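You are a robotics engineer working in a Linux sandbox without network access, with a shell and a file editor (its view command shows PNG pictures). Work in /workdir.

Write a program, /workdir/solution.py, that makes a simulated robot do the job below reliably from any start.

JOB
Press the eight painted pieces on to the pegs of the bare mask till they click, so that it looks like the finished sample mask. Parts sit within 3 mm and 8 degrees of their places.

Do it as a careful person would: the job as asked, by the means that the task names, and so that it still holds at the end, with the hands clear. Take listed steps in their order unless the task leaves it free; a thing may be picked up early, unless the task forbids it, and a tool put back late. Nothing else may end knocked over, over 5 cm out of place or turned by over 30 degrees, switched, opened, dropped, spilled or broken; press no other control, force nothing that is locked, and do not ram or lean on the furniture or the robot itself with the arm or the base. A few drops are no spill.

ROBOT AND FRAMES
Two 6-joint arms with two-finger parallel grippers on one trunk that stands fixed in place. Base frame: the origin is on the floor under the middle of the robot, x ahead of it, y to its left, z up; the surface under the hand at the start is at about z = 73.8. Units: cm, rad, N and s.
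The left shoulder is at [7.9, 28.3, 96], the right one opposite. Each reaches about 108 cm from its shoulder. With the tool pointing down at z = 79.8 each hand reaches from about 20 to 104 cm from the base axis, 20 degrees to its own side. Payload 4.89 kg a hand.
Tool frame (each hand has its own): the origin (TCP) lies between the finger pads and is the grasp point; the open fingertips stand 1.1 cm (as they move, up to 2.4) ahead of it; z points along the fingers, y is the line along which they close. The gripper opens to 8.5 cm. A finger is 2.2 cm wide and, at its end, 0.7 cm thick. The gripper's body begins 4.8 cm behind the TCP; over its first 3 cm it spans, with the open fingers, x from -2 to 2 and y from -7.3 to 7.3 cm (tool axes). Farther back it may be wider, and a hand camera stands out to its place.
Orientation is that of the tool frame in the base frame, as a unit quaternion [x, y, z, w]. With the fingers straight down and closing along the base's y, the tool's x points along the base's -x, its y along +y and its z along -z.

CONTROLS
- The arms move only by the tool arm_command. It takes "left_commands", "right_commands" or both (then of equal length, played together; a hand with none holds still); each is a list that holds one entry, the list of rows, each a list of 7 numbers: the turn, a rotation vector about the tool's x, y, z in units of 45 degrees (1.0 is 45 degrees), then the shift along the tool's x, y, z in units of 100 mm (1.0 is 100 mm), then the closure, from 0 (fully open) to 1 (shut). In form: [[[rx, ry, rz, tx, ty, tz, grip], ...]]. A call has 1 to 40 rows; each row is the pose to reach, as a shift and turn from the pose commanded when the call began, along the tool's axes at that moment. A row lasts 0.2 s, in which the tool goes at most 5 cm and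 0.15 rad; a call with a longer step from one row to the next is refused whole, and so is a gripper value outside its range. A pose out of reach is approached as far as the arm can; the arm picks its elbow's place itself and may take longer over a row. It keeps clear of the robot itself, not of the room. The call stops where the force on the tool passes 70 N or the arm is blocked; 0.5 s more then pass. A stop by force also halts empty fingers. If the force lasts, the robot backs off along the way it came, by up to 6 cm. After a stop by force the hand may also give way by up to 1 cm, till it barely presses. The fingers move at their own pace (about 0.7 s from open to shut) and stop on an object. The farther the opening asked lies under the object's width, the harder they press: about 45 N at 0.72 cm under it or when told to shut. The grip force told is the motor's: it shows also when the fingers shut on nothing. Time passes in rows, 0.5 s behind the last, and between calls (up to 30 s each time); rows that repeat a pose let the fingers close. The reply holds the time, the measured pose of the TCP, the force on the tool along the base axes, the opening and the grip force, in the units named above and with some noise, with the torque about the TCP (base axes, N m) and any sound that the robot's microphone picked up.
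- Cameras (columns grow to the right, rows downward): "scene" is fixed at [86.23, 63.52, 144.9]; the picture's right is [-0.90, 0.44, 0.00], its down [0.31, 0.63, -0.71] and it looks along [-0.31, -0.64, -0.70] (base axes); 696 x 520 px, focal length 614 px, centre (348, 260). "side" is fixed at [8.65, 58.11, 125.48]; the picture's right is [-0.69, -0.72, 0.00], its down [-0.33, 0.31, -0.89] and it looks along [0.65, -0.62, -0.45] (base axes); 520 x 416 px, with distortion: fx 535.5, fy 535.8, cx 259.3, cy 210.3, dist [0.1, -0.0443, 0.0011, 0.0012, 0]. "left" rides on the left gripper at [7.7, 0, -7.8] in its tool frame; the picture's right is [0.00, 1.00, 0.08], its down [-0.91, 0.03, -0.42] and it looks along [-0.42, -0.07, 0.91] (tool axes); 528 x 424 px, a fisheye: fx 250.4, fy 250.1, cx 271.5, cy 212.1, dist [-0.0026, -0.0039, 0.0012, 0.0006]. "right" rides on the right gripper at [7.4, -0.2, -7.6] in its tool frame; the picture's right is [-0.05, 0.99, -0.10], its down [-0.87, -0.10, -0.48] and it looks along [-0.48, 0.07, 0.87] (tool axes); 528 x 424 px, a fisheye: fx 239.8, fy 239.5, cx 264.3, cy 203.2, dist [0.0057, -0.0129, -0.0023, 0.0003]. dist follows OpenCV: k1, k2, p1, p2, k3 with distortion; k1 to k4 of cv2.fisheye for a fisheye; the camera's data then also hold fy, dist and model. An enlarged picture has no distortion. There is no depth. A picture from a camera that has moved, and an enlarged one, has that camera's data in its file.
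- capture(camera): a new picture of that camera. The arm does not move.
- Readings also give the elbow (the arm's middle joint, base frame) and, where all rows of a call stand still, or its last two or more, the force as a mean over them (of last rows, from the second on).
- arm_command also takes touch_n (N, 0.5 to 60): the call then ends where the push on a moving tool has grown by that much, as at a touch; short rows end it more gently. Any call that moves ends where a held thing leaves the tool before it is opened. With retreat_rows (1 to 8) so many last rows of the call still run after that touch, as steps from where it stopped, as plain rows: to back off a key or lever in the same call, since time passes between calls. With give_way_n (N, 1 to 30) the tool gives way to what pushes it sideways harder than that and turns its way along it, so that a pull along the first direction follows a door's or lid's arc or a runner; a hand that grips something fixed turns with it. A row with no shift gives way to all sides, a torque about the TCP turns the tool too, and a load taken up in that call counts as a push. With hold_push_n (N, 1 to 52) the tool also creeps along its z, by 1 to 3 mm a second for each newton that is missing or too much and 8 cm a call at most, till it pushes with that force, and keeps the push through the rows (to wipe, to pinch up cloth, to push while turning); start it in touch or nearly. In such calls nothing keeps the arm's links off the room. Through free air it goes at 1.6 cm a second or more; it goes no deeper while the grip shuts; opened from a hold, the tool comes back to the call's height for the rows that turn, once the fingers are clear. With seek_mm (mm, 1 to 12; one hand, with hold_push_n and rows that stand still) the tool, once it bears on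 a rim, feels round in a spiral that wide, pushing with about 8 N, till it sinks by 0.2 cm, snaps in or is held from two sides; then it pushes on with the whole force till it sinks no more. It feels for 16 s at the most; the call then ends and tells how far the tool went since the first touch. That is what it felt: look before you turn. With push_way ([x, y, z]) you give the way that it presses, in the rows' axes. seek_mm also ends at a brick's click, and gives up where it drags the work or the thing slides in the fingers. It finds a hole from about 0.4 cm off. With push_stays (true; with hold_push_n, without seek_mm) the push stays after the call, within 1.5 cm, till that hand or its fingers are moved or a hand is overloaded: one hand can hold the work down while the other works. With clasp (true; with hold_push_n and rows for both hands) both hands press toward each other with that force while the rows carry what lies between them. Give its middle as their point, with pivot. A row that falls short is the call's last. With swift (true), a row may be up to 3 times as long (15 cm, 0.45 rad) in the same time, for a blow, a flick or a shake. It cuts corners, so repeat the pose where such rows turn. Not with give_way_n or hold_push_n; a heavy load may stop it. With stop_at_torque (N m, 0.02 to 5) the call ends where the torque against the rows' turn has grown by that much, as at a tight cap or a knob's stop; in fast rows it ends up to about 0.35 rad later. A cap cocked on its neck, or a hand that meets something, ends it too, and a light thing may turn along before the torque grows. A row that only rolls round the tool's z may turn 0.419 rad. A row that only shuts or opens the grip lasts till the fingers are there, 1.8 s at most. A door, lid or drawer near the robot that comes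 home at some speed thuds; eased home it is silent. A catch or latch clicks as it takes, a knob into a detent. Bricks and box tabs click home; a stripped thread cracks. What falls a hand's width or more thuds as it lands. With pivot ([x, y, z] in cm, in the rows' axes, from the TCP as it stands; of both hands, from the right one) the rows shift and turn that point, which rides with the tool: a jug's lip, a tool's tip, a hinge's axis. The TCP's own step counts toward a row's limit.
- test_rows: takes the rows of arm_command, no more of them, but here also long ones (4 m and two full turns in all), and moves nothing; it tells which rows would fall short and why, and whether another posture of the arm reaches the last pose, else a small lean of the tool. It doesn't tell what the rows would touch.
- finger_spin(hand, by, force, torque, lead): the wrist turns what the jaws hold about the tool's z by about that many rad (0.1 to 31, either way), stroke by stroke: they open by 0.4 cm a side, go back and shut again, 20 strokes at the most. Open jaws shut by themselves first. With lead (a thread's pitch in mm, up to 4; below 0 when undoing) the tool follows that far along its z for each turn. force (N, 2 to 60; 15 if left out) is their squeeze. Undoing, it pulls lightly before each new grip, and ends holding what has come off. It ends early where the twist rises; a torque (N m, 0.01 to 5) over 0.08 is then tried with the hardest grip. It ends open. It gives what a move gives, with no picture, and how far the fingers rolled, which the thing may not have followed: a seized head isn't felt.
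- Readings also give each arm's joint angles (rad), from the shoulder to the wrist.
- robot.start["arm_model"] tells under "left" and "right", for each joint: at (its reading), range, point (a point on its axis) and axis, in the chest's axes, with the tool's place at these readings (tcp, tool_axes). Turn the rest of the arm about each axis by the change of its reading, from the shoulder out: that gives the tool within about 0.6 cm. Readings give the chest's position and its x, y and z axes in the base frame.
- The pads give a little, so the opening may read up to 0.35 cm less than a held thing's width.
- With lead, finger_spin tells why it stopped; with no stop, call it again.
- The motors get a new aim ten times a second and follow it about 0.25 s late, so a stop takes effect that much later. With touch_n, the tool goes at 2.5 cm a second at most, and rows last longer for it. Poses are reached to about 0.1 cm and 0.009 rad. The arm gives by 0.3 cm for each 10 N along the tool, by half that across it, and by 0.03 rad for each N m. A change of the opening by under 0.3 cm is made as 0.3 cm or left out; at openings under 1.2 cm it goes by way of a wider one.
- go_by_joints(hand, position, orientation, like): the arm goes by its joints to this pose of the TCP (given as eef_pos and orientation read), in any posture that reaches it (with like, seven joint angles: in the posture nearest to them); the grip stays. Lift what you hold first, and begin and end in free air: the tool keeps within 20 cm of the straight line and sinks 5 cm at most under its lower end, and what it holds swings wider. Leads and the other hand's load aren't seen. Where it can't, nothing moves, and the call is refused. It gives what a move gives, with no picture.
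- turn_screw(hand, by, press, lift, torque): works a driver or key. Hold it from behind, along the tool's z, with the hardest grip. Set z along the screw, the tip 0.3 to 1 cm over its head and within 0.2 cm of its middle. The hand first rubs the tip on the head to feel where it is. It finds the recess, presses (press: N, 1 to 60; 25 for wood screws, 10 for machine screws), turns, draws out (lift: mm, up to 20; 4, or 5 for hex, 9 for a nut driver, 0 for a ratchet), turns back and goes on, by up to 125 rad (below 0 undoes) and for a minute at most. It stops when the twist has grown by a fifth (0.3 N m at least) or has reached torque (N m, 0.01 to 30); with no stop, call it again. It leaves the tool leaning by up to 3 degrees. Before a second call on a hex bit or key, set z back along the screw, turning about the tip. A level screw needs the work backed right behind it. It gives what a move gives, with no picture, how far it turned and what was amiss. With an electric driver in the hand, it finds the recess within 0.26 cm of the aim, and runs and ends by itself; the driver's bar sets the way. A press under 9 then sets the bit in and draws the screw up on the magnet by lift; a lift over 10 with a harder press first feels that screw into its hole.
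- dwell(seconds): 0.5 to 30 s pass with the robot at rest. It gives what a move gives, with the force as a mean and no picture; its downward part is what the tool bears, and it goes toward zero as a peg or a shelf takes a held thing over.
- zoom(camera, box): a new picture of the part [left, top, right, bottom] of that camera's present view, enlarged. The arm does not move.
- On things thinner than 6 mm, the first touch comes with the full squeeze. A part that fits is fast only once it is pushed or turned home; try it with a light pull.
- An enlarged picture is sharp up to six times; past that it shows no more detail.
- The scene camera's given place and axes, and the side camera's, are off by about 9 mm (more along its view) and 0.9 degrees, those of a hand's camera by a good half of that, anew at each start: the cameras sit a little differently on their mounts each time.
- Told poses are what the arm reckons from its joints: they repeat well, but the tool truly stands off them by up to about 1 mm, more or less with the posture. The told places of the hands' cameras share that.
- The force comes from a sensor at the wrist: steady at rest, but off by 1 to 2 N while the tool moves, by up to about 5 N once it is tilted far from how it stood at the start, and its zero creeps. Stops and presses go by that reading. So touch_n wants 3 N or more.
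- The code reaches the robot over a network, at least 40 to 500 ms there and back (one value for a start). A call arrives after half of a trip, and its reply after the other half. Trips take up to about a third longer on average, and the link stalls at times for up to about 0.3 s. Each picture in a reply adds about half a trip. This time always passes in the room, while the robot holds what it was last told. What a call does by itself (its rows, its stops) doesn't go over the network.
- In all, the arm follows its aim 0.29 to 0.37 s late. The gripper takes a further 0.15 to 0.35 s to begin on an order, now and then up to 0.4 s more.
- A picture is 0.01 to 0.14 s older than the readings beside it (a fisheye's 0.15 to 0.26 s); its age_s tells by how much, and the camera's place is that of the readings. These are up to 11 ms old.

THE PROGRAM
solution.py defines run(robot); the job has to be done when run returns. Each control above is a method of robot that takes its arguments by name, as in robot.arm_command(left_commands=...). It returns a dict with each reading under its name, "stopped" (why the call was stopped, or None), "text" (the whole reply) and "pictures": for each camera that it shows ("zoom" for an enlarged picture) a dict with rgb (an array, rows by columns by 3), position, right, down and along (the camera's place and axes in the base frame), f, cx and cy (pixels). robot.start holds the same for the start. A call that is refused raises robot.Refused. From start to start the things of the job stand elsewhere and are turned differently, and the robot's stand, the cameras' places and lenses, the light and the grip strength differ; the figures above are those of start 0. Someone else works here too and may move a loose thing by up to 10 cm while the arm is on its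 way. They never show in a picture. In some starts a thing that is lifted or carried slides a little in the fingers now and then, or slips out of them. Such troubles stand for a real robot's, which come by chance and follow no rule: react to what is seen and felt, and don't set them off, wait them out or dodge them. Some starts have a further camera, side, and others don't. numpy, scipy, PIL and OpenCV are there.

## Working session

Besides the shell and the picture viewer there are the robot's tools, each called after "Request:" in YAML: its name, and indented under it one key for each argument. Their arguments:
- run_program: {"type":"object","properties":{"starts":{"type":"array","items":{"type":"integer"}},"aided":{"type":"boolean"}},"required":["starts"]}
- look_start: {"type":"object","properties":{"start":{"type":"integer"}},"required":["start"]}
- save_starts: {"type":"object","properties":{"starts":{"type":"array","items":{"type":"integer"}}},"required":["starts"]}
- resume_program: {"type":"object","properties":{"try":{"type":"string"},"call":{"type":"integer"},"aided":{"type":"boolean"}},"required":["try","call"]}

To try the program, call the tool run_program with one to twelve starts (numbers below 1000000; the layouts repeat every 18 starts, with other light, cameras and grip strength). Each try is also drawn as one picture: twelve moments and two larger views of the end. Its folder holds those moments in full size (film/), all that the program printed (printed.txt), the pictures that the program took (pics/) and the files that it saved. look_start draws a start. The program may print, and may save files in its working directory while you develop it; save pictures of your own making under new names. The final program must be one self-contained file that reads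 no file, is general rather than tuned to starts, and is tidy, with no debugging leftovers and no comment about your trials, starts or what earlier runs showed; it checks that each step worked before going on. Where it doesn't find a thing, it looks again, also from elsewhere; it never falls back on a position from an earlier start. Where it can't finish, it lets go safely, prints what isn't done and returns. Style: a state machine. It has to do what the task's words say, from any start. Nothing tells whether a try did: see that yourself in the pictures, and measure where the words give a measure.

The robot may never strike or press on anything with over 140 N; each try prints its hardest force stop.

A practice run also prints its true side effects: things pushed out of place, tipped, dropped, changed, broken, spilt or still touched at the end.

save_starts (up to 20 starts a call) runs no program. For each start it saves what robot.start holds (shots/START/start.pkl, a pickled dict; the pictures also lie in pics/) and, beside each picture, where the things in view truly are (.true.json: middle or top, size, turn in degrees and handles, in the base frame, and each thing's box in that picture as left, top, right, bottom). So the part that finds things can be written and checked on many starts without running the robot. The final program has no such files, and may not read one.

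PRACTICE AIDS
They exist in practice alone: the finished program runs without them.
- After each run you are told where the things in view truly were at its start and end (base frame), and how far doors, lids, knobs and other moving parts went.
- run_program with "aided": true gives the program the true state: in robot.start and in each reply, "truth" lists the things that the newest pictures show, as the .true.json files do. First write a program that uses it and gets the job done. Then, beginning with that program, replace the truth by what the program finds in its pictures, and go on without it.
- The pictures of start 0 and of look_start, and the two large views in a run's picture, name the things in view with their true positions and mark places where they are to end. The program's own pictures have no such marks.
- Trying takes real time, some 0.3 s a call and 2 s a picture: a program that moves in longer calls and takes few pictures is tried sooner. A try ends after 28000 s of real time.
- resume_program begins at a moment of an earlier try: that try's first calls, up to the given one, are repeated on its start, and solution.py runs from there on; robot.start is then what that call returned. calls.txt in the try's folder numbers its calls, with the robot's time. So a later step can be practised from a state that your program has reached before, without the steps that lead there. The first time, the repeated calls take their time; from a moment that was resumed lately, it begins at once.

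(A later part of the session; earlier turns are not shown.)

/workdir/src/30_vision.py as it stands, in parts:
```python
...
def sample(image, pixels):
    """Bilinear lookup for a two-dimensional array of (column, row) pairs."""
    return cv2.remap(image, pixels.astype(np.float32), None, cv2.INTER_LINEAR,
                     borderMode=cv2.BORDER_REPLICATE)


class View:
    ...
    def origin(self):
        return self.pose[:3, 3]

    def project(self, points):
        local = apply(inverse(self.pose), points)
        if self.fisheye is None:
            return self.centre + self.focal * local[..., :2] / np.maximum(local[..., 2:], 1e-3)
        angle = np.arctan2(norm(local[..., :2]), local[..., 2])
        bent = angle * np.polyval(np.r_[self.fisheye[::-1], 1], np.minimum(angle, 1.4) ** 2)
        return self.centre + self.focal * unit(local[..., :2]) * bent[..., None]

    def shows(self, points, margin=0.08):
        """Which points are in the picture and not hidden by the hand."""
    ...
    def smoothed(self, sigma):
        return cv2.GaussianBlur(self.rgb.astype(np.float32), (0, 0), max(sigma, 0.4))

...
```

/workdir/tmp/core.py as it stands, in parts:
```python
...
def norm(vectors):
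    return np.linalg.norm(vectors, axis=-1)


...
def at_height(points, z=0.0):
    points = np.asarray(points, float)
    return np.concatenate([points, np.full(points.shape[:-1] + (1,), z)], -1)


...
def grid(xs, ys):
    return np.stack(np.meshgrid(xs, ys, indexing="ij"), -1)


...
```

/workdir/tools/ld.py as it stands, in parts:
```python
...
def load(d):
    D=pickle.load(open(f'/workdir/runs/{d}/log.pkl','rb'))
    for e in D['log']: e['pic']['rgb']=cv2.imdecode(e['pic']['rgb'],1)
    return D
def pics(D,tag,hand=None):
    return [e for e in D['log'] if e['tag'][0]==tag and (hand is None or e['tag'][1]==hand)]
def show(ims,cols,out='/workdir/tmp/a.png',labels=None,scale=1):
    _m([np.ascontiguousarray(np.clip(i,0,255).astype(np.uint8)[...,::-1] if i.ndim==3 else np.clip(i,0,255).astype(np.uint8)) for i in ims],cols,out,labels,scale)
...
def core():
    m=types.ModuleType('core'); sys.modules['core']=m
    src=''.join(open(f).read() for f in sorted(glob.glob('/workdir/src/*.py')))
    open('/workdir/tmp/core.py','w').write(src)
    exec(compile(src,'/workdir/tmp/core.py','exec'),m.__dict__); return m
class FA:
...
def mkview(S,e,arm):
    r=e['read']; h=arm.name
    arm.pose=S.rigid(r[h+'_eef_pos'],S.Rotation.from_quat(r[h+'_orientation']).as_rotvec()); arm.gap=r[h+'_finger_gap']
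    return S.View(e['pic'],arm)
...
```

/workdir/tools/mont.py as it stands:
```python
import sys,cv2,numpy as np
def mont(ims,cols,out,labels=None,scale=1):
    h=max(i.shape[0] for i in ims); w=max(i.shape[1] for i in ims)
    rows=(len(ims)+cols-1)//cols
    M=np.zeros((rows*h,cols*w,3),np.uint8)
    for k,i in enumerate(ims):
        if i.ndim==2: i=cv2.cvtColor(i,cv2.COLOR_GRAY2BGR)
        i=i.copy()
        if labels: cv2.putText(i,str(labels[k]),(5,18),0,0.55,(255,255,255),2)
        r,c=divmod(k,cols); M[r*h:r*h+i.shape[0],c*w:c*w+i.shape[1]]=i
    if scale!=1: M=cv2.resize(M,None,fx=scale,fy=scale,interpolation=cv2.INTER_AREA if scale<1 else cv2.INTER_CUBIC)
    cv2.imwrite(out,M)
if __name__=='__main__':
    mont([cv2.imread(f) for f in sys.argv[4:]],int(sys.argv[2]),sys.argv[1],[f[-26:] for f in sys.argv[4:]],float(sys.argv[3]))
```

```bash
cd /workdir && cat src/40_arm.py dev/exp1.py dev/hook.py tools/ld.py
```

```text
# -------------------------------------------------------------------- arms

FULL_GAP = 8.5
POINT_DOWN = rigid(turn=(0, np.pi, 0))


class Arm:
    """One arm: its readings, its reach, its moves and its camera."""

    def __init__(self, robot, name):
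        self.robot, self.name, self.reply = robot, name, robot.start
        self.side = 1 if name == "left" else -1
        self.opening = FULL_GAP
        self.camera_fix = np.eye(4)
        self.picture = robot.start["pictures"].get(name) or robot.capture(
            camera=name)["pictures"][name]
        self.mount = inverse(self.pose) @ View(self.picture, self).told
        model = robot.start["arm_model"][name]
        point, axis = np.array(model["point"]), np.array(model["axis"])
        self.base = point[0] + robot.start["chest position"]
        self.upper_arm = norm(np.cross(point[3] - point[1], axis[1]))
        self.forearm = norm(np.cross(point[4] - point[3], axis[1]))
        self.sideways = abs((point[5] - point[0]) @ axis[1])
        self.wrist = abs((point[6] - point[5]) @ axis[5])
        self.hand = abs((model["tcp"] - point[5]) @ axis[6])
        self.roll_limit = model["range"][6][1]

    def reading(self, what):
        return np.array(self.reply[f"{self.name}_{what}"], float)

    @property
    def pose(self):
        return rigid(self.reading("eef_pos"),
                     Rotation.from_quat(self.reading("orientation")).as_rotvec())

    @property
    def gap(self):
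        return float(self.reading("finger_gap"))

    @property
    def camera(self):
        """The camera's place in the tool frame."""
        return (self.mount @ self.camera_fix)[:3, 3]

    def _wrist(self, places, pointing):
        """The wrist's centre, the axis of the elbow and that of the wrist's middle joint."""
        centre = places - self.hand * pointing
        out = centre - self.base
        heading = np.arctan2(out[..., 1], out[..., 0]) + self.side * np.arcsin(
            np.minimum(1, self.sideways / norm(out[..., :2])))
        hinge = at_height(polar(1.0, heading + np.pi / 2))
        return centre, hinge, unit(np.cross(pointing, hinge))

    def joints(self, poses):
        """For tool poses: the wrist's three joints, the arm's unused length and the roll."""
        pointing, across = poses[..., :3, 2], poses[..., :3, 0]
        third, hinge, link = self._wrist(poses[..., :3, 3], pointing)
        second = third - self.wrist * link
        first = second + self.side * self.sideways * hinge
        spare = self.upper_arm + self.forearm - norm(first - self.base)
        roll = np.arctan2((np.cross(across, link) * pointing).sum(-1), -(link * across).sum(-1))
        return (first, second, third), spare, roll

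    def reaches(self, poses, spare_length=0.7, spare_roll=0.1):
        _, spare, roll = self.joints(poses)
        return (spare > spare_length) & (spare < 58) & (np.abs(roll) < self.roll_limit - spare_roll)

    def between(self, start, goal, step=4.0, swing=0.12):
        """Poses on the straight way to the goal, rolling the way that the wrist allows."""
        ends = np.array([start, goal])
        rolls = self.joints(ends)[2]
        angle = max(norm(turn_of(inverse(start) @ goal)), abs(rolls[1] - rolls[0]))
        count = int(max(norm(goal[:3, 3] - start[:3, 3]) / step, angle / swing)) + 1
        while True:
            share = np.linspace(0, 1, count + 1)
            mix = np.c_[1 - share, share]
            places, pointing, roll = mix @ ends[:, :3, 3], unit(mix @ ends[:, :3, 2]), mix @ rolls
            link = self._wrist(places, pointing)[2]
            across = np.cross(link, pointing) * np.sin(roll)[:, None] - link * np.cos(roll)[:, None]
            poses = np.tile(np.eye(4), (count + 1, 1, 1))
            poses[:, :3] = np.stack([across, np.cross(pointing, across), pointing, places], -1)
            steps = Rotation.from_matrix((inverse(poses[:-1]) @ poses[1:])[:, :3, :3])
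            if steps.magnitude().max() < 1.15 * swing or count > 400:
                return poses[1:]
            count += 1 + count // 8

    def follow(self, poses, settle=0, **options):
        """Go through the poses. Gives why the move was stopped, or None."""
        poses, closure = list(poses) + [poses[-1]] * settle, 1 - self.opening / FULL_GAP
        start = self.pose
        while poses:
            rows = []
            for pose in poses[:40]:
                move = inverse(start) @ pose
                if rows and norm(turn_of(move)) > 2.8:
                    break
                rows.append(np.r_[turn_of(move) / (np.pi / 4), move[:3, 3] / 10, closure].tolist())
            self.reply = self.robot.arm_command(**{f"{self.name}_commands": [rows]}, **options)
            if self.reply["stopped"]:
                return self.reply["stopped"]
            start, poses = poses[len(rows) - 1], poses[len(rows):]
        return None

    def move(self, goal, step=4.0, settle=0, **options):
        return self.follow(self.between(self.pose, goal, step), settle, **options)

    def set_gap(self, gap):
        self.opening = float(np.clip(gap, 0, FULL_GAP))
        self.follow([self.pose])

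    def rest(self, seconds=0.5):
        self.reply = self.robot.dwell(seconds=seconds)

    def capture(self):
        return View(self.robot.capture(camera=self.name)["pictures"][self.name], self)

    def zoom(self, points):
        """An enlarged picture that just holds the points."""
        lens = View(self.picture, self)
        lens.told = self.pose @ self.mount
        local = apply(inverse(lens.pose), points)
        slopes = np.clip(local[:, :2] / np.maximum(local[:, 2:], 1), -1.1, 1.1)
        corners = at_height(grid(*np.array([slopes.min(0), slopes.max(0)]).T), 1.0)
        pixels = lens.project(apply(lens.pose, corners))
        low = np.array([pixels[0, :, 0].max(), pixels[:, 0, 1].max()])
        high = np.array([pixels[1, :, 0].min(), pixels[:, 1, 1].min()])
        half = np.clip((high - low) / 2 + 2, lens.size[0] / 12, lens.size / 2)
        middle = np.clip((low + high) / 2, half, lens.size - half)
        box = np.rint(np.r_[middle - half, middle + half]).astype(int).tolist()
        return View(self.robot.zoom(camera=self.name, box=box)["pictures"]["zoom"], self)

    def zoom_on(self, pose, radius):
        return self.zoom(apply(pose, at_height(circle(12, radius))))

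    def looking_at(self, point, distance, roll=0.0, lean=(0.0, 0.0), aside=0.0):
        """A tool pose whose camera sees the point from that far. The tool leans (sideways,
        outward) against the way from the shoulder; `aside` puts the point off the middle."""
        out = point - self.base
        pose = (flat(0, 0, yaw=np.arctan2(out[1], out[0])) @ rigid(turn=(lean[0], -lean[1], 0))
                @ flat(0, 0, yaw=roll) @ POINT_DOWN)
        sight = distance * unit(np.array([-0.1, aside, 1.0]))
        return rigid(point) @ pose @ rigid(-self.camera - sight)

def run(robot):
    arms={h:Arm(robot,h) for h in('left','right')}
    T=robot.start['truth']; T=T['things'] if isinstance(T,dict) else T
    m=[t for t in T if t['name']=='bare mask'][0]; C=np.array([*m['centre'][:2],75.6])
    arms['left'].move(flat(40,48,110)@POINT_DOWN)
    a=arms['right']; sg=[]; pegs=pegs_of(SEATS)
    for d,roll,lean,aside in ((34,0,(0,.25),0),(25,0,(0,.25),.4),(25,0,(0,.25),-.4),(25,1.3,(.3,.2),0),(25,-1.3,(-.3,.2),0),(23,0,(0,.55),0)):
        a.move(a.looking_at(C,d,roll,lean,aside),settle=3); v=a.zoom_on(flat(*C),14)
        f=find_mask(v,1.,flat(*C),pegs,4,(9,9,9,.03,.03,.5)); sg.append((v,f)); dbg('q',f.quality,v.resolution(C))
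    P,s,fx,mis=calibrate(sg); a.camera_fix=fx[a]; dbg(pstr(P),s,m,mis)
    table=P[2,3]-1.8*s; left=list(SEATS)
    for shape,seat,ang,gy,w in((EYE,4,0,0,3.2),(MOUTH,5,0,0,2.6),(CREST,0,np.pi/2,-.3,4.4),(EAR,7,0,0,2.2)):
        t=[t for t in T if t['name']=='mask '+shape.name and t['centre'][1]<0][0]
        g=flat(*t['centre'][:2],table+shape.thickness*s)
        a.opening=w*s+1.6
        a.move(a.looking_at(g[:3,3],22),settle=2); f=find_piece(a.zoom_on(g,5),shape,s,g,1.5); dbg(shape.name,pstr(f.pose),f.quality,t['centre'],t['yaw'])
        _,x,y,yaw=SEATS[seat]; rel=flat(x*s,y*s,shape.thickness*s,yaw)
        Gs=[flat(0,gy*s,-shape.thickness*s+.25+fingertip(w*s),ang+k)@POINT_DOWN for k in(0,np.pi)]
        G=min(Gs,key=lambda G:max(abs(a.joints(f.pose@G)[2]),abs(a.joints(P@rel@G)[2])))
        a.move(raised(f.pose@G,4),settle=2); f=refine_piece(a.zoom_on(f.pose,shape.radius+1),shape,s,f.pose,LYING); dbg('near',pstr(f.pose),f.quality)
        a.move(f.pose@G,1.,settle=1); a.set_gap(0); held=inverse(a.pose)@f.pose
        a.move(raised(a.pose,6),1.5); a.move(raised(P@rel@G,4.2),3); a.move(raised(P@rel@G,2),1,settle=3)
        v=a.capture(); fm=fit(v,mask_edges(v,P,s,pegs_of(left)),s,P,LYING,(.4,.2,.1)); dbg('mask wide',pstr(inverse(P)@fm.pose),fm.quality)
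        v=a.zoom_on(raised(P@rel,.5),5.5); fm=fit(v,mask_edges(v,P,s,pegs_of(left)),s,fm.pose,LYING); dbg('mask zoom',pstr(inverse(P)@fm.pose),fm.quality)
        fp=refine_piece(v,shape,s,a.pose@held,HELD); dbg('held',pstr(inverse(a.pose@held)@fp.pose),fp.quality)
        held=inverse(a.pose)@fp.pose; goal=fm.pose@rel@inverse(held); dbg('goal',goal[:3,3])
        a.move(raised(goal,1.2),.3,settle=2); dbg('err',pstr(inverse(goal@held)@a.pose@held))
        for k in range(16):
            a.follow([raised(a.pose,-.15)],settle=2)
            if a.reading('contact_force')[2]>48 or 'click' in a.reply['text']: break
        a.follow([raised(a.pose,-.15)],settle=2)
        v=a.zoom_on(P@rel,5.5);fp=refine_piece(v,shape,s,a.pose@held,HELD); dbg('held',pstr(inverse(a.pose@held)@fp.pose),fp.quality)
        a.follow([raised(a.pose,.03*a.reading('contact_force')[2])],settle=2)
        a.set_gap(w*s+.6); a.move(raised(a.pose,5),1.5,settle=2); left.remove(SEATS[seat])
        v=a.zoom_on(P@rel,6);fm=fit(v,mask_edges(v,P,s,pegs_of(left)),s,fm.pose,LYING); fp=refine_piece(v,shape,s,P@rel,HELD); dbg('seated',pstr(inverse(fm.pose@rel)@fp.pose),fp.quality)
        dbg([ (t['name'],t['centre'],t['foot_top_z']) for t in robot.truth if 'mask' in t['name']]); P=fm.pose


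import pickle as _pk, time as _tm, traceback as _tb
_LOG = []; _F = open('dbg.txt', 'w'); np.set_printoptions(precision=3, suppress=True, linewidth=200)
def dbg(*a):
    _F.write(' '.join(str(round(float(x), 3)) if isinstance(x, (float, np.floating)) else str(x) for x in a) + '\n'); _F.flush()
def pstr(T): return f"{T[:3,3]} {np.degrees(turn_of(T)).round(1)}"
class _Rob:
    def __init__(s, r): s._r = r; s.start = r.start; s.Refused = r.Refused; s.n = 0; s.last = r.start; s._note('start', r.start); s.truth = {}
    def _note(s, tag, r):
        for c, p in r.get('pictures', {}).items():
            p = dict(p); p['rgb'] = cv2.imencode('.png', p['rgb'])[1]
            _LOG.append(dict(tag=tag, n=s.n, cam=c, pic=p, read={k: v for k, v in s.last.items() if k not in ('pictures', 'text', 'truth')}, truth=r.get('truth')))
    def __getattr__(s, k):
        def call(**kw):
            r = getattr(s._r, k)(**kw); s.n += 1
            if k in ('capture', 'zoom'):
                s._note((k, kw['camera']), r); dbg(f'   #{s.n} {k} {kw} pic{len(_LOG)-1}'); s.truth = r.get('truth', s.truth)
            elif 'time_s' in r:
                s.last = r; h = s.h = 'left' if 'left_commands' in kw else 'right' if 'right_commands' in kw else getattr(s, 'h', 'left')
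                extra = [l for l in r['text'].split('\n') if not l.startswith(('left_', 'right_', 'time_s', 'chest', 'left joints', 'right joints'))]
                dbg(f'   #{s.n} {k[:5]} {h} t={r["time_s"]}', r[h + '_eef_pos'], 'F', r[h + '_contact_force'], 'T', r[h + '_ft_torque'], 'gap', r[h + '_finger_gap'], r[h + '_gripper_force'], {a: b for a, b in kw.items() if 'commands' not in a} or '', ' | '.join(extra).replace('the force on the tool changed by as much as was asked; the commanded pose now lies on the row\'s line, as far along as the tool got', 'TOUCH'))
            return r
        return call
_run = run
def run(robot):
    t = _tm.process_time()
    try: _run(_Rob(robot))
    except Exception: dbg(_tb.format_exc()); print(_tb.format_exc()[-600:])
    dbg('cpu', _tm.process_time() - t)
    _pk.dump(dict(log=_LOG, extra=globals().get('_EXTRA')), open('log.pkl', 'wb'))
import pickle,cv2,numpy as np,sys,glob
sys.path.insert(0,'/workdir/tools'); sys.path.insert(0,'/workdir/dev')
from mont import mont as _m
def load(d):
    D=pickle.load(open(f'/workdir/runs/{d}/log.pkl','rb'))
    for e in D['log']: e['pic']['rgb']=cv2.imdecode(e['pic']['rgb'],1)
    return D
def pics(D,tag,hand=None):
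    return [e for e in D['log'] if e['tag'][0]==tag and (hand is None or e['tag'][1]==hand)]
def show(ims,cols,out='/workdir/tmp/a.png',labels=None,scale=1):
    _m([np.ascontiguousarray(np.clip(i,0,255).astype(np.uint8)[...,::-1] if i.ndim==3 else np.clip(i,0,255).astype(np.uint8)) for i in ims],cols,out,labels,scale)
import types
def core():
    m=types.ModuleType('core'); sys.modules['core']=m
    src=''.join(open(f).read() for f in sorted(glob.glob('/workdir/src/*.py')))
    open('/workdir/tmp/core.py','w').write(src)
    exec(compile(src,'/workdir/tmp/core.py','exec'),m.__dict__); return m
class FA:
    def __init__(s,n): s.name=n; s.camera_fix=np.eye(4)
def mkview(S,e,arm):
    r=e['read']; h=arm.name
    arm.pose=S.rigid(r[h+'_eef_pos'],S.Rotation.from_quat(r[h+'_orientation']).as_rotvec()); arm.gap=r[h+'_finger_gap']
    return S.View(e['pic'],arm)
np.set_printoptions(precision=3,suppress=True,linewidth=200)
```

View /workdir/start0/pics/000_scene.png

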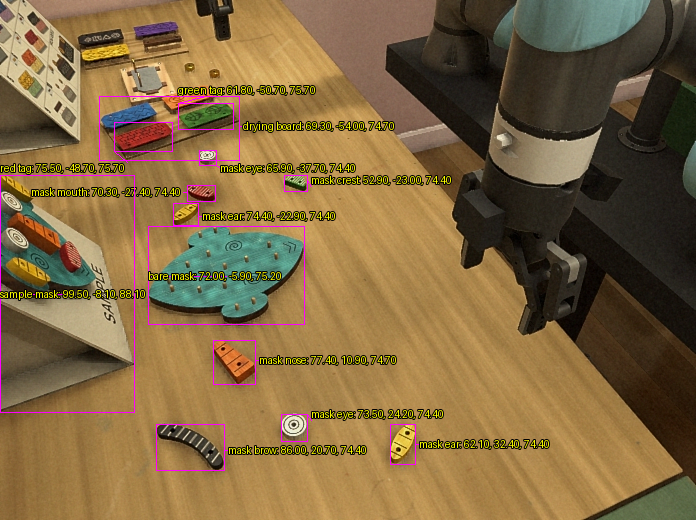

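```bash
cd /workdir && cat dev/collect.py dev/t_ground.py dev/t_cal.py; python3 - <<'E'
import json,glob
for s in range(18):
    fs=glob.glob(f'shots/{s}/pics/*.true.json'); T={}
    for f in fs:
        d=json.load(open(f)); d=d['things'] if isinstance(d,dict) else d
        for t in d: T[(t['name'],round(t['centre'][0]),round(t['centre'][1]))]=t
    print(s,' '.join(f"{k[0].replace('mask ','').replace(' ','_')[:9]}({k[1]},{k[2]}"+(f",{t['yaw']:.0f}" if 'mask' in k[0][-4:] else '')+")" for k,t in sorted(T.items())))
E
```

```text
import numpy as np, cv2, pickle
from scipy.spatial.transform import Rotation as Rot
def unit(v): return np.asarray(v,float)/np.linalg.norm(v)
def turn(v): return Rot.from_rotvec(v).as_matrix()
def down(yaw=0.): return turn([0,0,yaw])@np.diag([-1.,1,-1])
def project(c,P):
    P=np.asarray(P,float)-c['position']
    x,y,z=P@c['right'],P@c['down'],P@c['along']
    r=np.hypot(x,y)+1e-12; t=np.arctan2(r,z); k=c['dist']
    td=t*(1+k[0]*t**2+k[1]*t**4+k[2]*t**6+k[3]*t**8)
    return np.stack([c['cx']+c['f']*x/r*td,c['cy']+c['fy']*y/r*td],-1)
def ik(h,p,M):
    sg=1 if h=='left' else -1
    b=np.array([6,42*sg,96.]); W=p-24.2*M[:,2]-b
    a=np.arctan2(W[1],W[0])+sg*np.arcsin(13.4/np.hypot(*W[:2]))
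    el=np.array([-np.sin(a),np.cos(a),0]); a5=unit(np.cross(M[:,2],el))
    w1=W-10*a5; w1-=el*(w1@el)
    return np.linalg.norm(w1), np.arctan2(np.cross(-a5,M[:,0])@M[:,2],-a5@M[:,0])
class R:
    def __init__(s, robot):
        s.r=robot; s.last=robot.start; s.log=[]; s.T={}
        s.note('start',robot.start)
    def note(s,tag,r):
        for x in r.get('truth',[]) if isinstance(r.get('truth',[]),list) else r['truth']['things']: s.T[(x['name'],tuple(x['centre']))]=x
        for c,p in r['pictures'].items():
            p=dict(p); p['rgb']=cv2.imencode('.png',p['rgb'])[1]
            s.log.append(dict(tag=tag,cam=c,pic=p,read={k:v for k,v in s.last.items() if k not in('pictures','text','truth')}))
    def pose(s,h):
        return np.array(s.last[h+'_eef_pos'],float), Rot.from_quat(s.last[h+'_orientation']).as_matrix()
    def move(s,h,p,M,hold=3):
        p0,M0=s.pose(h); p=np.array(p,float)
        rv=Rot.from_matrix(M0.T@M).as_rotvec(); t=M0.T@(p-p0)
        n=max(1,int(np.ceil(np.linalg.norm(t)/4.5)),int(np.ceil(np.linalg.norm(rv)/0.14)))
        rows=[list(rv*k/n/(np.pi/4))+list(t*k/n/10)+[0] for k in range(1,n+1)]
        rows+= [rows[-1]]*hold
        s.last=s.r.arm_command(**{h+'_commands':[[[float(x) for x in r] for r in rows]]})
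        print('move',h,np.round(p,2),'->',s.last[h+'_eef_pos'],s.last['stopped'],np.round(ik(h,p,M),3),s.last[h+'_joint angles'])
    def cap(s,h,tag):
        r=s.r.capture(camera=h); s.note((tag,h),r); return r['pictures'][h]
    def zoom(s,h,c,P,size,tag):
        u=project(c,P); w=max(44,size/np.linalg.norm(np.array(P)-c['position'])*c['f']/2)
        box=np.clip([u[0]-w,u[1]-w,u[0]+w,u[1]+w],0,[528,424,528,424])
        r=s.r.zoom(camera=h,box=[int(b) for b in box]); s.note((tag,h),r)
def run(robot):
    r=R(robot)
    def things(k): return [x for x in r.T.values() if x['name'].startswith(k)]
    park={'left':[40,48,110],'right':[40,-44,110]}
    for h in park:
        p,M=r.pose(h); r.move(h,[p[0],p[1],110],M,0); r.move(h,park[h],down(),0)
    for h,sg in (('left',1),('right',-1)):
        V=[(52,5+38*sg),(76,5+38*sg),(74,5+12*sg),(52,5+12*sg)]
        for k,(x,y) in enumerate(V):
            r.move(h,[x,y,110],down()); c=r.cap(h,'survey')
            for t in things('mask'):
                P=t['centre']
                if (P[1]-5)*sg>0 and np.argmin([np.hypot(P[0]-a,P[1]-b) for a,b in V])==k: r.zoom(h,c,P,12,t['name'][5:])
        C=np.array(things('bare')[0]['centre'])
        a=np.arctan2(C[1]-42*sg,C[0]-6)
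        for yaw,tx,ty,d in ((0,0,-0.25,30),(1.3,0.3,-0.2,25),(0,0,-0.55,27),(-1.3,-0.3,-0.2,25),(0,0,0,22)):
            for extra in np.arange(0,0.5,0.05):
                M=turn([0,0,a])@turn([tx,ty-extra,0])@down(yaw)
                p=C-M@(np.array([7.5,0,-7.7])+d*unit([-0.1,0,1]))
                if ik(h,p,M)[0]<80: break
            else: continue
            r.move(h,p,M); c=r.cap(h,'cal'); r.zoom(h,c,C,28,'calz')
        r.zoom(h,c,C,9,'pegs')
        r.move(h,[p[0]-10,p[1],100],M,0)
        r.move(h,park[h],down(),0)
    r.cap('scene','scene')
    pickle.dump(dict(log=r.log,T=list(r.T.values())),open('log.pkl','wb'))
import sys,time; sys.path.insert(0,'/workdir/tools')
from ld import *
S=core(); cal=pickle.load(open('/workdir/tmp/cal.pkl','rb')); ims=[]
for s in (1,4,8):
    D=load(f'004_start{s}'); P,sc,fx=cal[s]; arms={h:FA(h) for h in fx}
    for h in fx: arms[h].camera_fix=fx[h]
    G=S.at_height(S.grid(np.arange(25,125,.25),np.arange(-70,80,.25)),P[2,3]-1.8*sc)
    e=pics(D,'survey')[{1:6,4:1,8:2}[s]]
    v=mkview(S,e,arms[e['tag'][1]]); seen=v.shows(G,.4); im=S.sample(v.smoothed(.7),v.project(G)); L=np.log(im+8)
    d=L-np.median(L[seen&(S.norm(G[...,:2]-(70,5))<40)],0); l=d.mean(-1); a=d[...,0]-d[...,1]; b=d[...,2]-(d[...,0]+d[...,1])/2
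    ims+=[im*seen[...,None],np.dstack([128+a*600,128-a*300-b*150,128+b*300])*seen[...,None],(128+l*160)*seen]
show(ims,3)
import sys,time; sys.path.insert(0,'/workdir/tools')
from ld import *
S=core(); out={}
for s in range(9):
    D=load(f'004_start{s}'); m=[t for t in D['T'] if t['name']=='bare mask'][0]
    arms={h:FA(h) for h in('left','right')}; sg=[]; t0=time.time()
    for e in pics(D,'calz'):
        v=mkview(S,e,arms[e['tag'][1]])
        f=S.find_mask(v,1.,S.flat(m['centre'][0]+1,m['centre'][1]-1,75.6),S.pegs_of(S.SEATS),4,(9,9,9,.03,.03,.5)); sg.append((v,f))
    P,sc,fx,mis=S.calibrate([x for x in sg if x[1].quality>.6])
    print(s,np.round([f.quality for v,f in sg],2),'d',P[:3,3]-[*m['centre'][:2],m['foot_top_z'][0]+1.8*sc],'sc %.4f %.4f mis %.3f t %.1f'%(sc,sc/(m['size'][1]/25.67),mis,time.time()-t0))
    out[s]=(P,sc,{a.name:x for a,x in fx.items()})
pickle.dump(out,open('/workdir/tmp/cal.pkl','wb'))
0 bare_mask(72,-6,-89) drying_bo(69,-54) green_tag(62,-51) ink_cube(49,56) brow(86,21) crest(53,-23) ear(62,32) ear(74,-23) eye(66,-38) eye(74,24) mouth(70,-27) nose(77,11) red_tag(76,-49) sample_ma(100,-8,-91) washi_tap(67,58)
1 bare_mask(84,-2,-117) brown_pai(66,-11) drying_bo(71,-47) glue_bott(77,42) green_tag(68,-40) brow(96,-30) crest(77,-24) ear(54,-18) ear(74,-32) eye(61,20) eye(71,23) mouth(75,20) nose(84,17) orange_ta(64,-48) thumb_nut(58,-59) washi_tap(82,57)
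2 bare_mask(56,18,-138) green_tag(80,-24) brow(48,52) crest(72,36) ear(70,-10) ear(81,6) eye(63,0) eye(86,-13) mouth(63,47) nose(80,28)
3 bare_mask(73,17,-86) green_tag(79,-30) ink_cube(45,78) brow(86,47) crest(103,1) ear(66,44) ear(78,4) eye(68,-10) eye(77,42) mouth(83,-5) nose(92,17) red_tag(86,-18) washi_tap(56,82)
4 bare_mask(61,11,107) brown_pai(68,-22) drying_bo(86,-26) glue_bott(91,56) green_pai(58,62) green_tag(81,-20) brow(60,47) crest(76,-7) ear(52,31) ear(83,27) eye(81,9) eye(93,7) mouth(76,39) nose(81,17) orange_ta(78,-28) red_tag(94,-25)
5 bare_mask(77,-1,-85) brown_pai(72,21) drying_bo(72,-45) green_tag(67,-39) brow(99,22) crest(58,-30) ear(76,31) ear(81,-30) eye(58,24) eye(86,-24) mouth(92,14) nose(70,-23) orange_ta(64,-47) red_tag(80,-43)
6 bare_mask(79,5,-83) blue_tag(87,-43) brown_pai(62,-23) drying_bo(80,-42) green_tag(72,-40) brow(73,40) crest(55,6) ear(69,28) ear(80,25) eye(77,-29) eye(81,-13) mouth(54,-14) nose(93,27) orange_ta(75,-48) red_tag(84,-35) thumb_nut(65,-52)
7 bare_mask(79,5,-73) blue_tag(96,-32) brown_pai(101,-15) drying_bo(89,-34) green_tag(81,-37) brow(78,-21) crest(74,30) ear(55,4) ear(81,20) eye(81,37) eye(91,-11) mouth(63,28) nose(72,-28) orange_ta(88,-42) red_tag(90,-26)
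8 bare_mask(66,1,102) blue_tag(72,-58) brown_pai(83,38) drying_bo(65,-54) glue_bott(84,-38) green_tag(58,-50) brow(82,-8) crest(56,-23) ear(72,-22) ear(89,10) eye(88,-16) eye(106,14) mouth(76,20) nose(90,-7) orange_ta(58,-59) red_tag(72,-50)
9 bare_mask(70,6,105) brown_pai(44,49) glue_bott(82,51) brow(78,31) crest(41,30) ear(58,24) ear(69,-19) eye(63,33) eye(90,-13) mouth(93,-25) nose(74,-12)
10 bare_mask(79,-11,-86) blue_tag(77,-64) drying_bo(71,-59) green_tag(66,-53) brow(73,-42) crest(88,-28) ear(51,-22) ear(87,11) eye(68,9) eye(69,-28) mouth(70,16) nose(75,9) orange_ta(64,-61) red_tag(78,-56) thumb_nut(55,-68)
11 bare_mask(58,13,-60) blue_tag(85,-29) brown_pai(77,42) drying_bo(77,-27) green_tag(69,-24) brow(60,-7) crest(72,-5) ear(78,30) ear(91,43) eye(83,5) eye(90,37) mouth(69,39) nose(77,20) orange_ta(71,-33) red_tag(82,-21) thumb_nut(72,-43)
12 bare_mask(61,10,107) blue_tag(79,-36) drying_bo(72,-32) green_tag(65,-28) brow(43,40) crest(80,0) ear(68,-20) ear(73,-13) eye(84,13) eye(97,-12) mouth(76,33) nose(74,-5) orange_ta(66,-37) red_tag(78,-27) sample_ma(98,16,-85)
13 bare_mask(79,14,-87) brown_pai(57,-31) glue_bott(75,58) green_tag(78,-29) ink_cube(46,72) brow(82,-10) crest(58,19) ear(77,43) ear(79,-21) eye(62,-12) eye(62,-6) mouth(100,38) nose(70,35) orange_ta(77,-38) washi_tap(59,76)
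14 bare_mask(72,2,-126) blue_tag(75,-47) drying_bo(69,-43) glue_bott(52,50) green_pai(72,52) green_tag(62,-38) brow(67,27) crest(85,-18) ear(61,-18) ear(75,-18) eye(67,40) eye(68,-29) mouth(56,24) nose(82,27) orange_ta(62,-46) red_tag(75,-39)
15 bare_mask(61,12,-97) green_pai(64,-12) green_tag(73,-27) brow(87,13) crest(77,-14) ear(83,23) ear(87,46) eye(81,-7) eye(90,4) mouth(83,33) nose(59,48)
16 bare_mask(74,9,-68) blue_tag(82,-39) drying_bo(75,-37) green_tag(67,-35) brow(58,39) crest(82,-7) ear(85,39) ear(90,-17) eye(65,40) eye(96,28) mouth(66,-7) nose(67,-22) orange_ta(70,-43) red_tag(80,-31)
17 
```

```bash
cd /workdir && python3 - <<'E'
import json,glob
for s in (0,18,1,19):
    fs=glob.glob(f'shots/{s}/pics/*.true.json'); T={}
    for f in fs:
        d=json.load(open(f)); d=d['things'] if isinstance(d,dict) else d
        for t in d: T[(t['name'],round(t['centre'][0]),round(t['centre'][1]))]=t
    print(s,' '.join(f"{k[0].replace('mask ','').replace(' ','_')[:9]}({k[1]},{k[2]},{t.get('yaw',0) or 0:.0f})" for k,t in sorted(T.items())))
E
cat > dev/t_ground.py <<'E'
import sys,time; sys.path.insert(0,'/workdir/tools')
from ld import *
from scipy import ndimage
S=core(); cal=pickle.load(open('/workdir/tmp/cal.pkl','rb')); ims=[]
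GR=S.grid(np.arange(30,120,.25),np.arange(-65,75,.25))
for s,k in ((0,5),(1,6),(2,1),(3,2),(4,7),(5,2),(6,7),(7,5),(8,2)):
    D=load(f'004_start{s}'); P,sc,fx=cal[s]; arms={h:FA(h) for h in fx}
    for h in fx: arms[h].camera_fix=fx[h]
    G=S.at_height(GR,P[2,3]-1.8*sc)
    e=pics(D,'survey')[k]; t0=time.time()
    v=mkview(S,e,arms[e['tag'][1]]); seen=v.shows(G,.4)&(S.norm(GR-v.origin[:2])<60); im=S.sample(v.smoothed(.8),v.project(G)); L=np.log(im+8)@np.array([[1,-1,0],[-.5,-.5,1],[1/3,1/3,1/3]]).T
    near=seen&(S.norm(GR-(70,5))<40)
    d=L-np.median(L[near],0)
    x,y=((GR-v.origin[:2])/40).transpose(2,0,1); B=np.dstack([x*0+1,x,y,x*x+y*y])
    W=np.array([.05,.08,.35])
    for it in range(2):
        ok=(seen&(S.norm(d/W)<1))[::4,::4]
        d=L-B@np.linalg.lstsq(B[::4,::4][ok],L[::4,::4][ok],rcond=None)[0]
    print(s,1.48*np.median(abs(d[near]),0),time.time()-t0)
    m=S.norm(d/W)
    ims+=[im*seen[...,None],cv2.applyColorMap(np.clip(m*85,0,255).astype(np.uint8),cv2.COLORMAP_JET)[...,::-1]*seen[...,None]]
show(ims,4,scale=.8)
E
python3 dev/t_ground.py
```

```text
0 bare_mask(72,-6,-89) drying_bo(69,-54,-81) green_tag(62,-51,9) ink_cube(49,56,-129) brow(86,21,125) crest(53,-23,125) ear(62,32,125) ear(74,-23,118) eye(66,-38,-101) eye(74,24,135) mouth(70,-27,128) nose(77,11,-161) red_tag(76,-49,9) sample_ma(100,-8,-91) washi_tap(67,58,-45)
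18 bare_mask(72,-6,-89) ink_cube(49,56,-129) brow(86,21,125) crest(53,-23,125) ear(62,32,125) ear(74,-23,118) eye(66,-38,-101) eye(74,24,135) mouth(70,-27,128) nose(77,11,-161) washi_tap(67,58,-45)
1 bare_mask(84,-2,-117) brown_pai(66,-11,149) drying_bo(71,-47,-119) glue_bott(77,42,77) green_tag(68,-40,-29) brow(96,-30,-17) crest(77,-24,-81) ear(54,-18,104) ear(74,-32,42) eye(61,20,88) eye(71,23,163) mouth(75,20,44) nose(84,17,-45) orange_ta(64,-48,-29) thumb_nut(58,-59,-114) washi_tap(82,57,-139)
19 bare_mask(84,-2,-117) blue_tag(75,-54,151) brown_pai(66,-11,149) drying_bo(71,-47,-119) green_tag(68,-40,-29) brow(96,-30,-17) crest(77,-24,-81) ear(54,-18,104) ear(74,-32,42) eye(61,20,88) eye(71,23,163) mouth(75,20,44) nose(84,17,-45) orange_ta(64,-48,-29) red_tag(79,-47,-29) thumb_nut(58,-59,-114)
0 [0.011 0.029 0.08 ] 0.19280791282653809
1 [0.008 0.03  0.075] 0.185654878616333
2 [0.013 0.028 0.074] 0.1451256275177002
3 [0.011 0.023 0.083] 0.18450188636779785
4 [0.007 0.018 0.085] 0.19990801811218262
5 [0.007 0.013 0.069] 0.17395830154418945
6 [0.011 0.025 0.089] 0.22207880020141602
7 [0.009 0.021 0.109] 0.14435076713562012
8 [0.006 0.015 0.073] 0.17697644233703613
```

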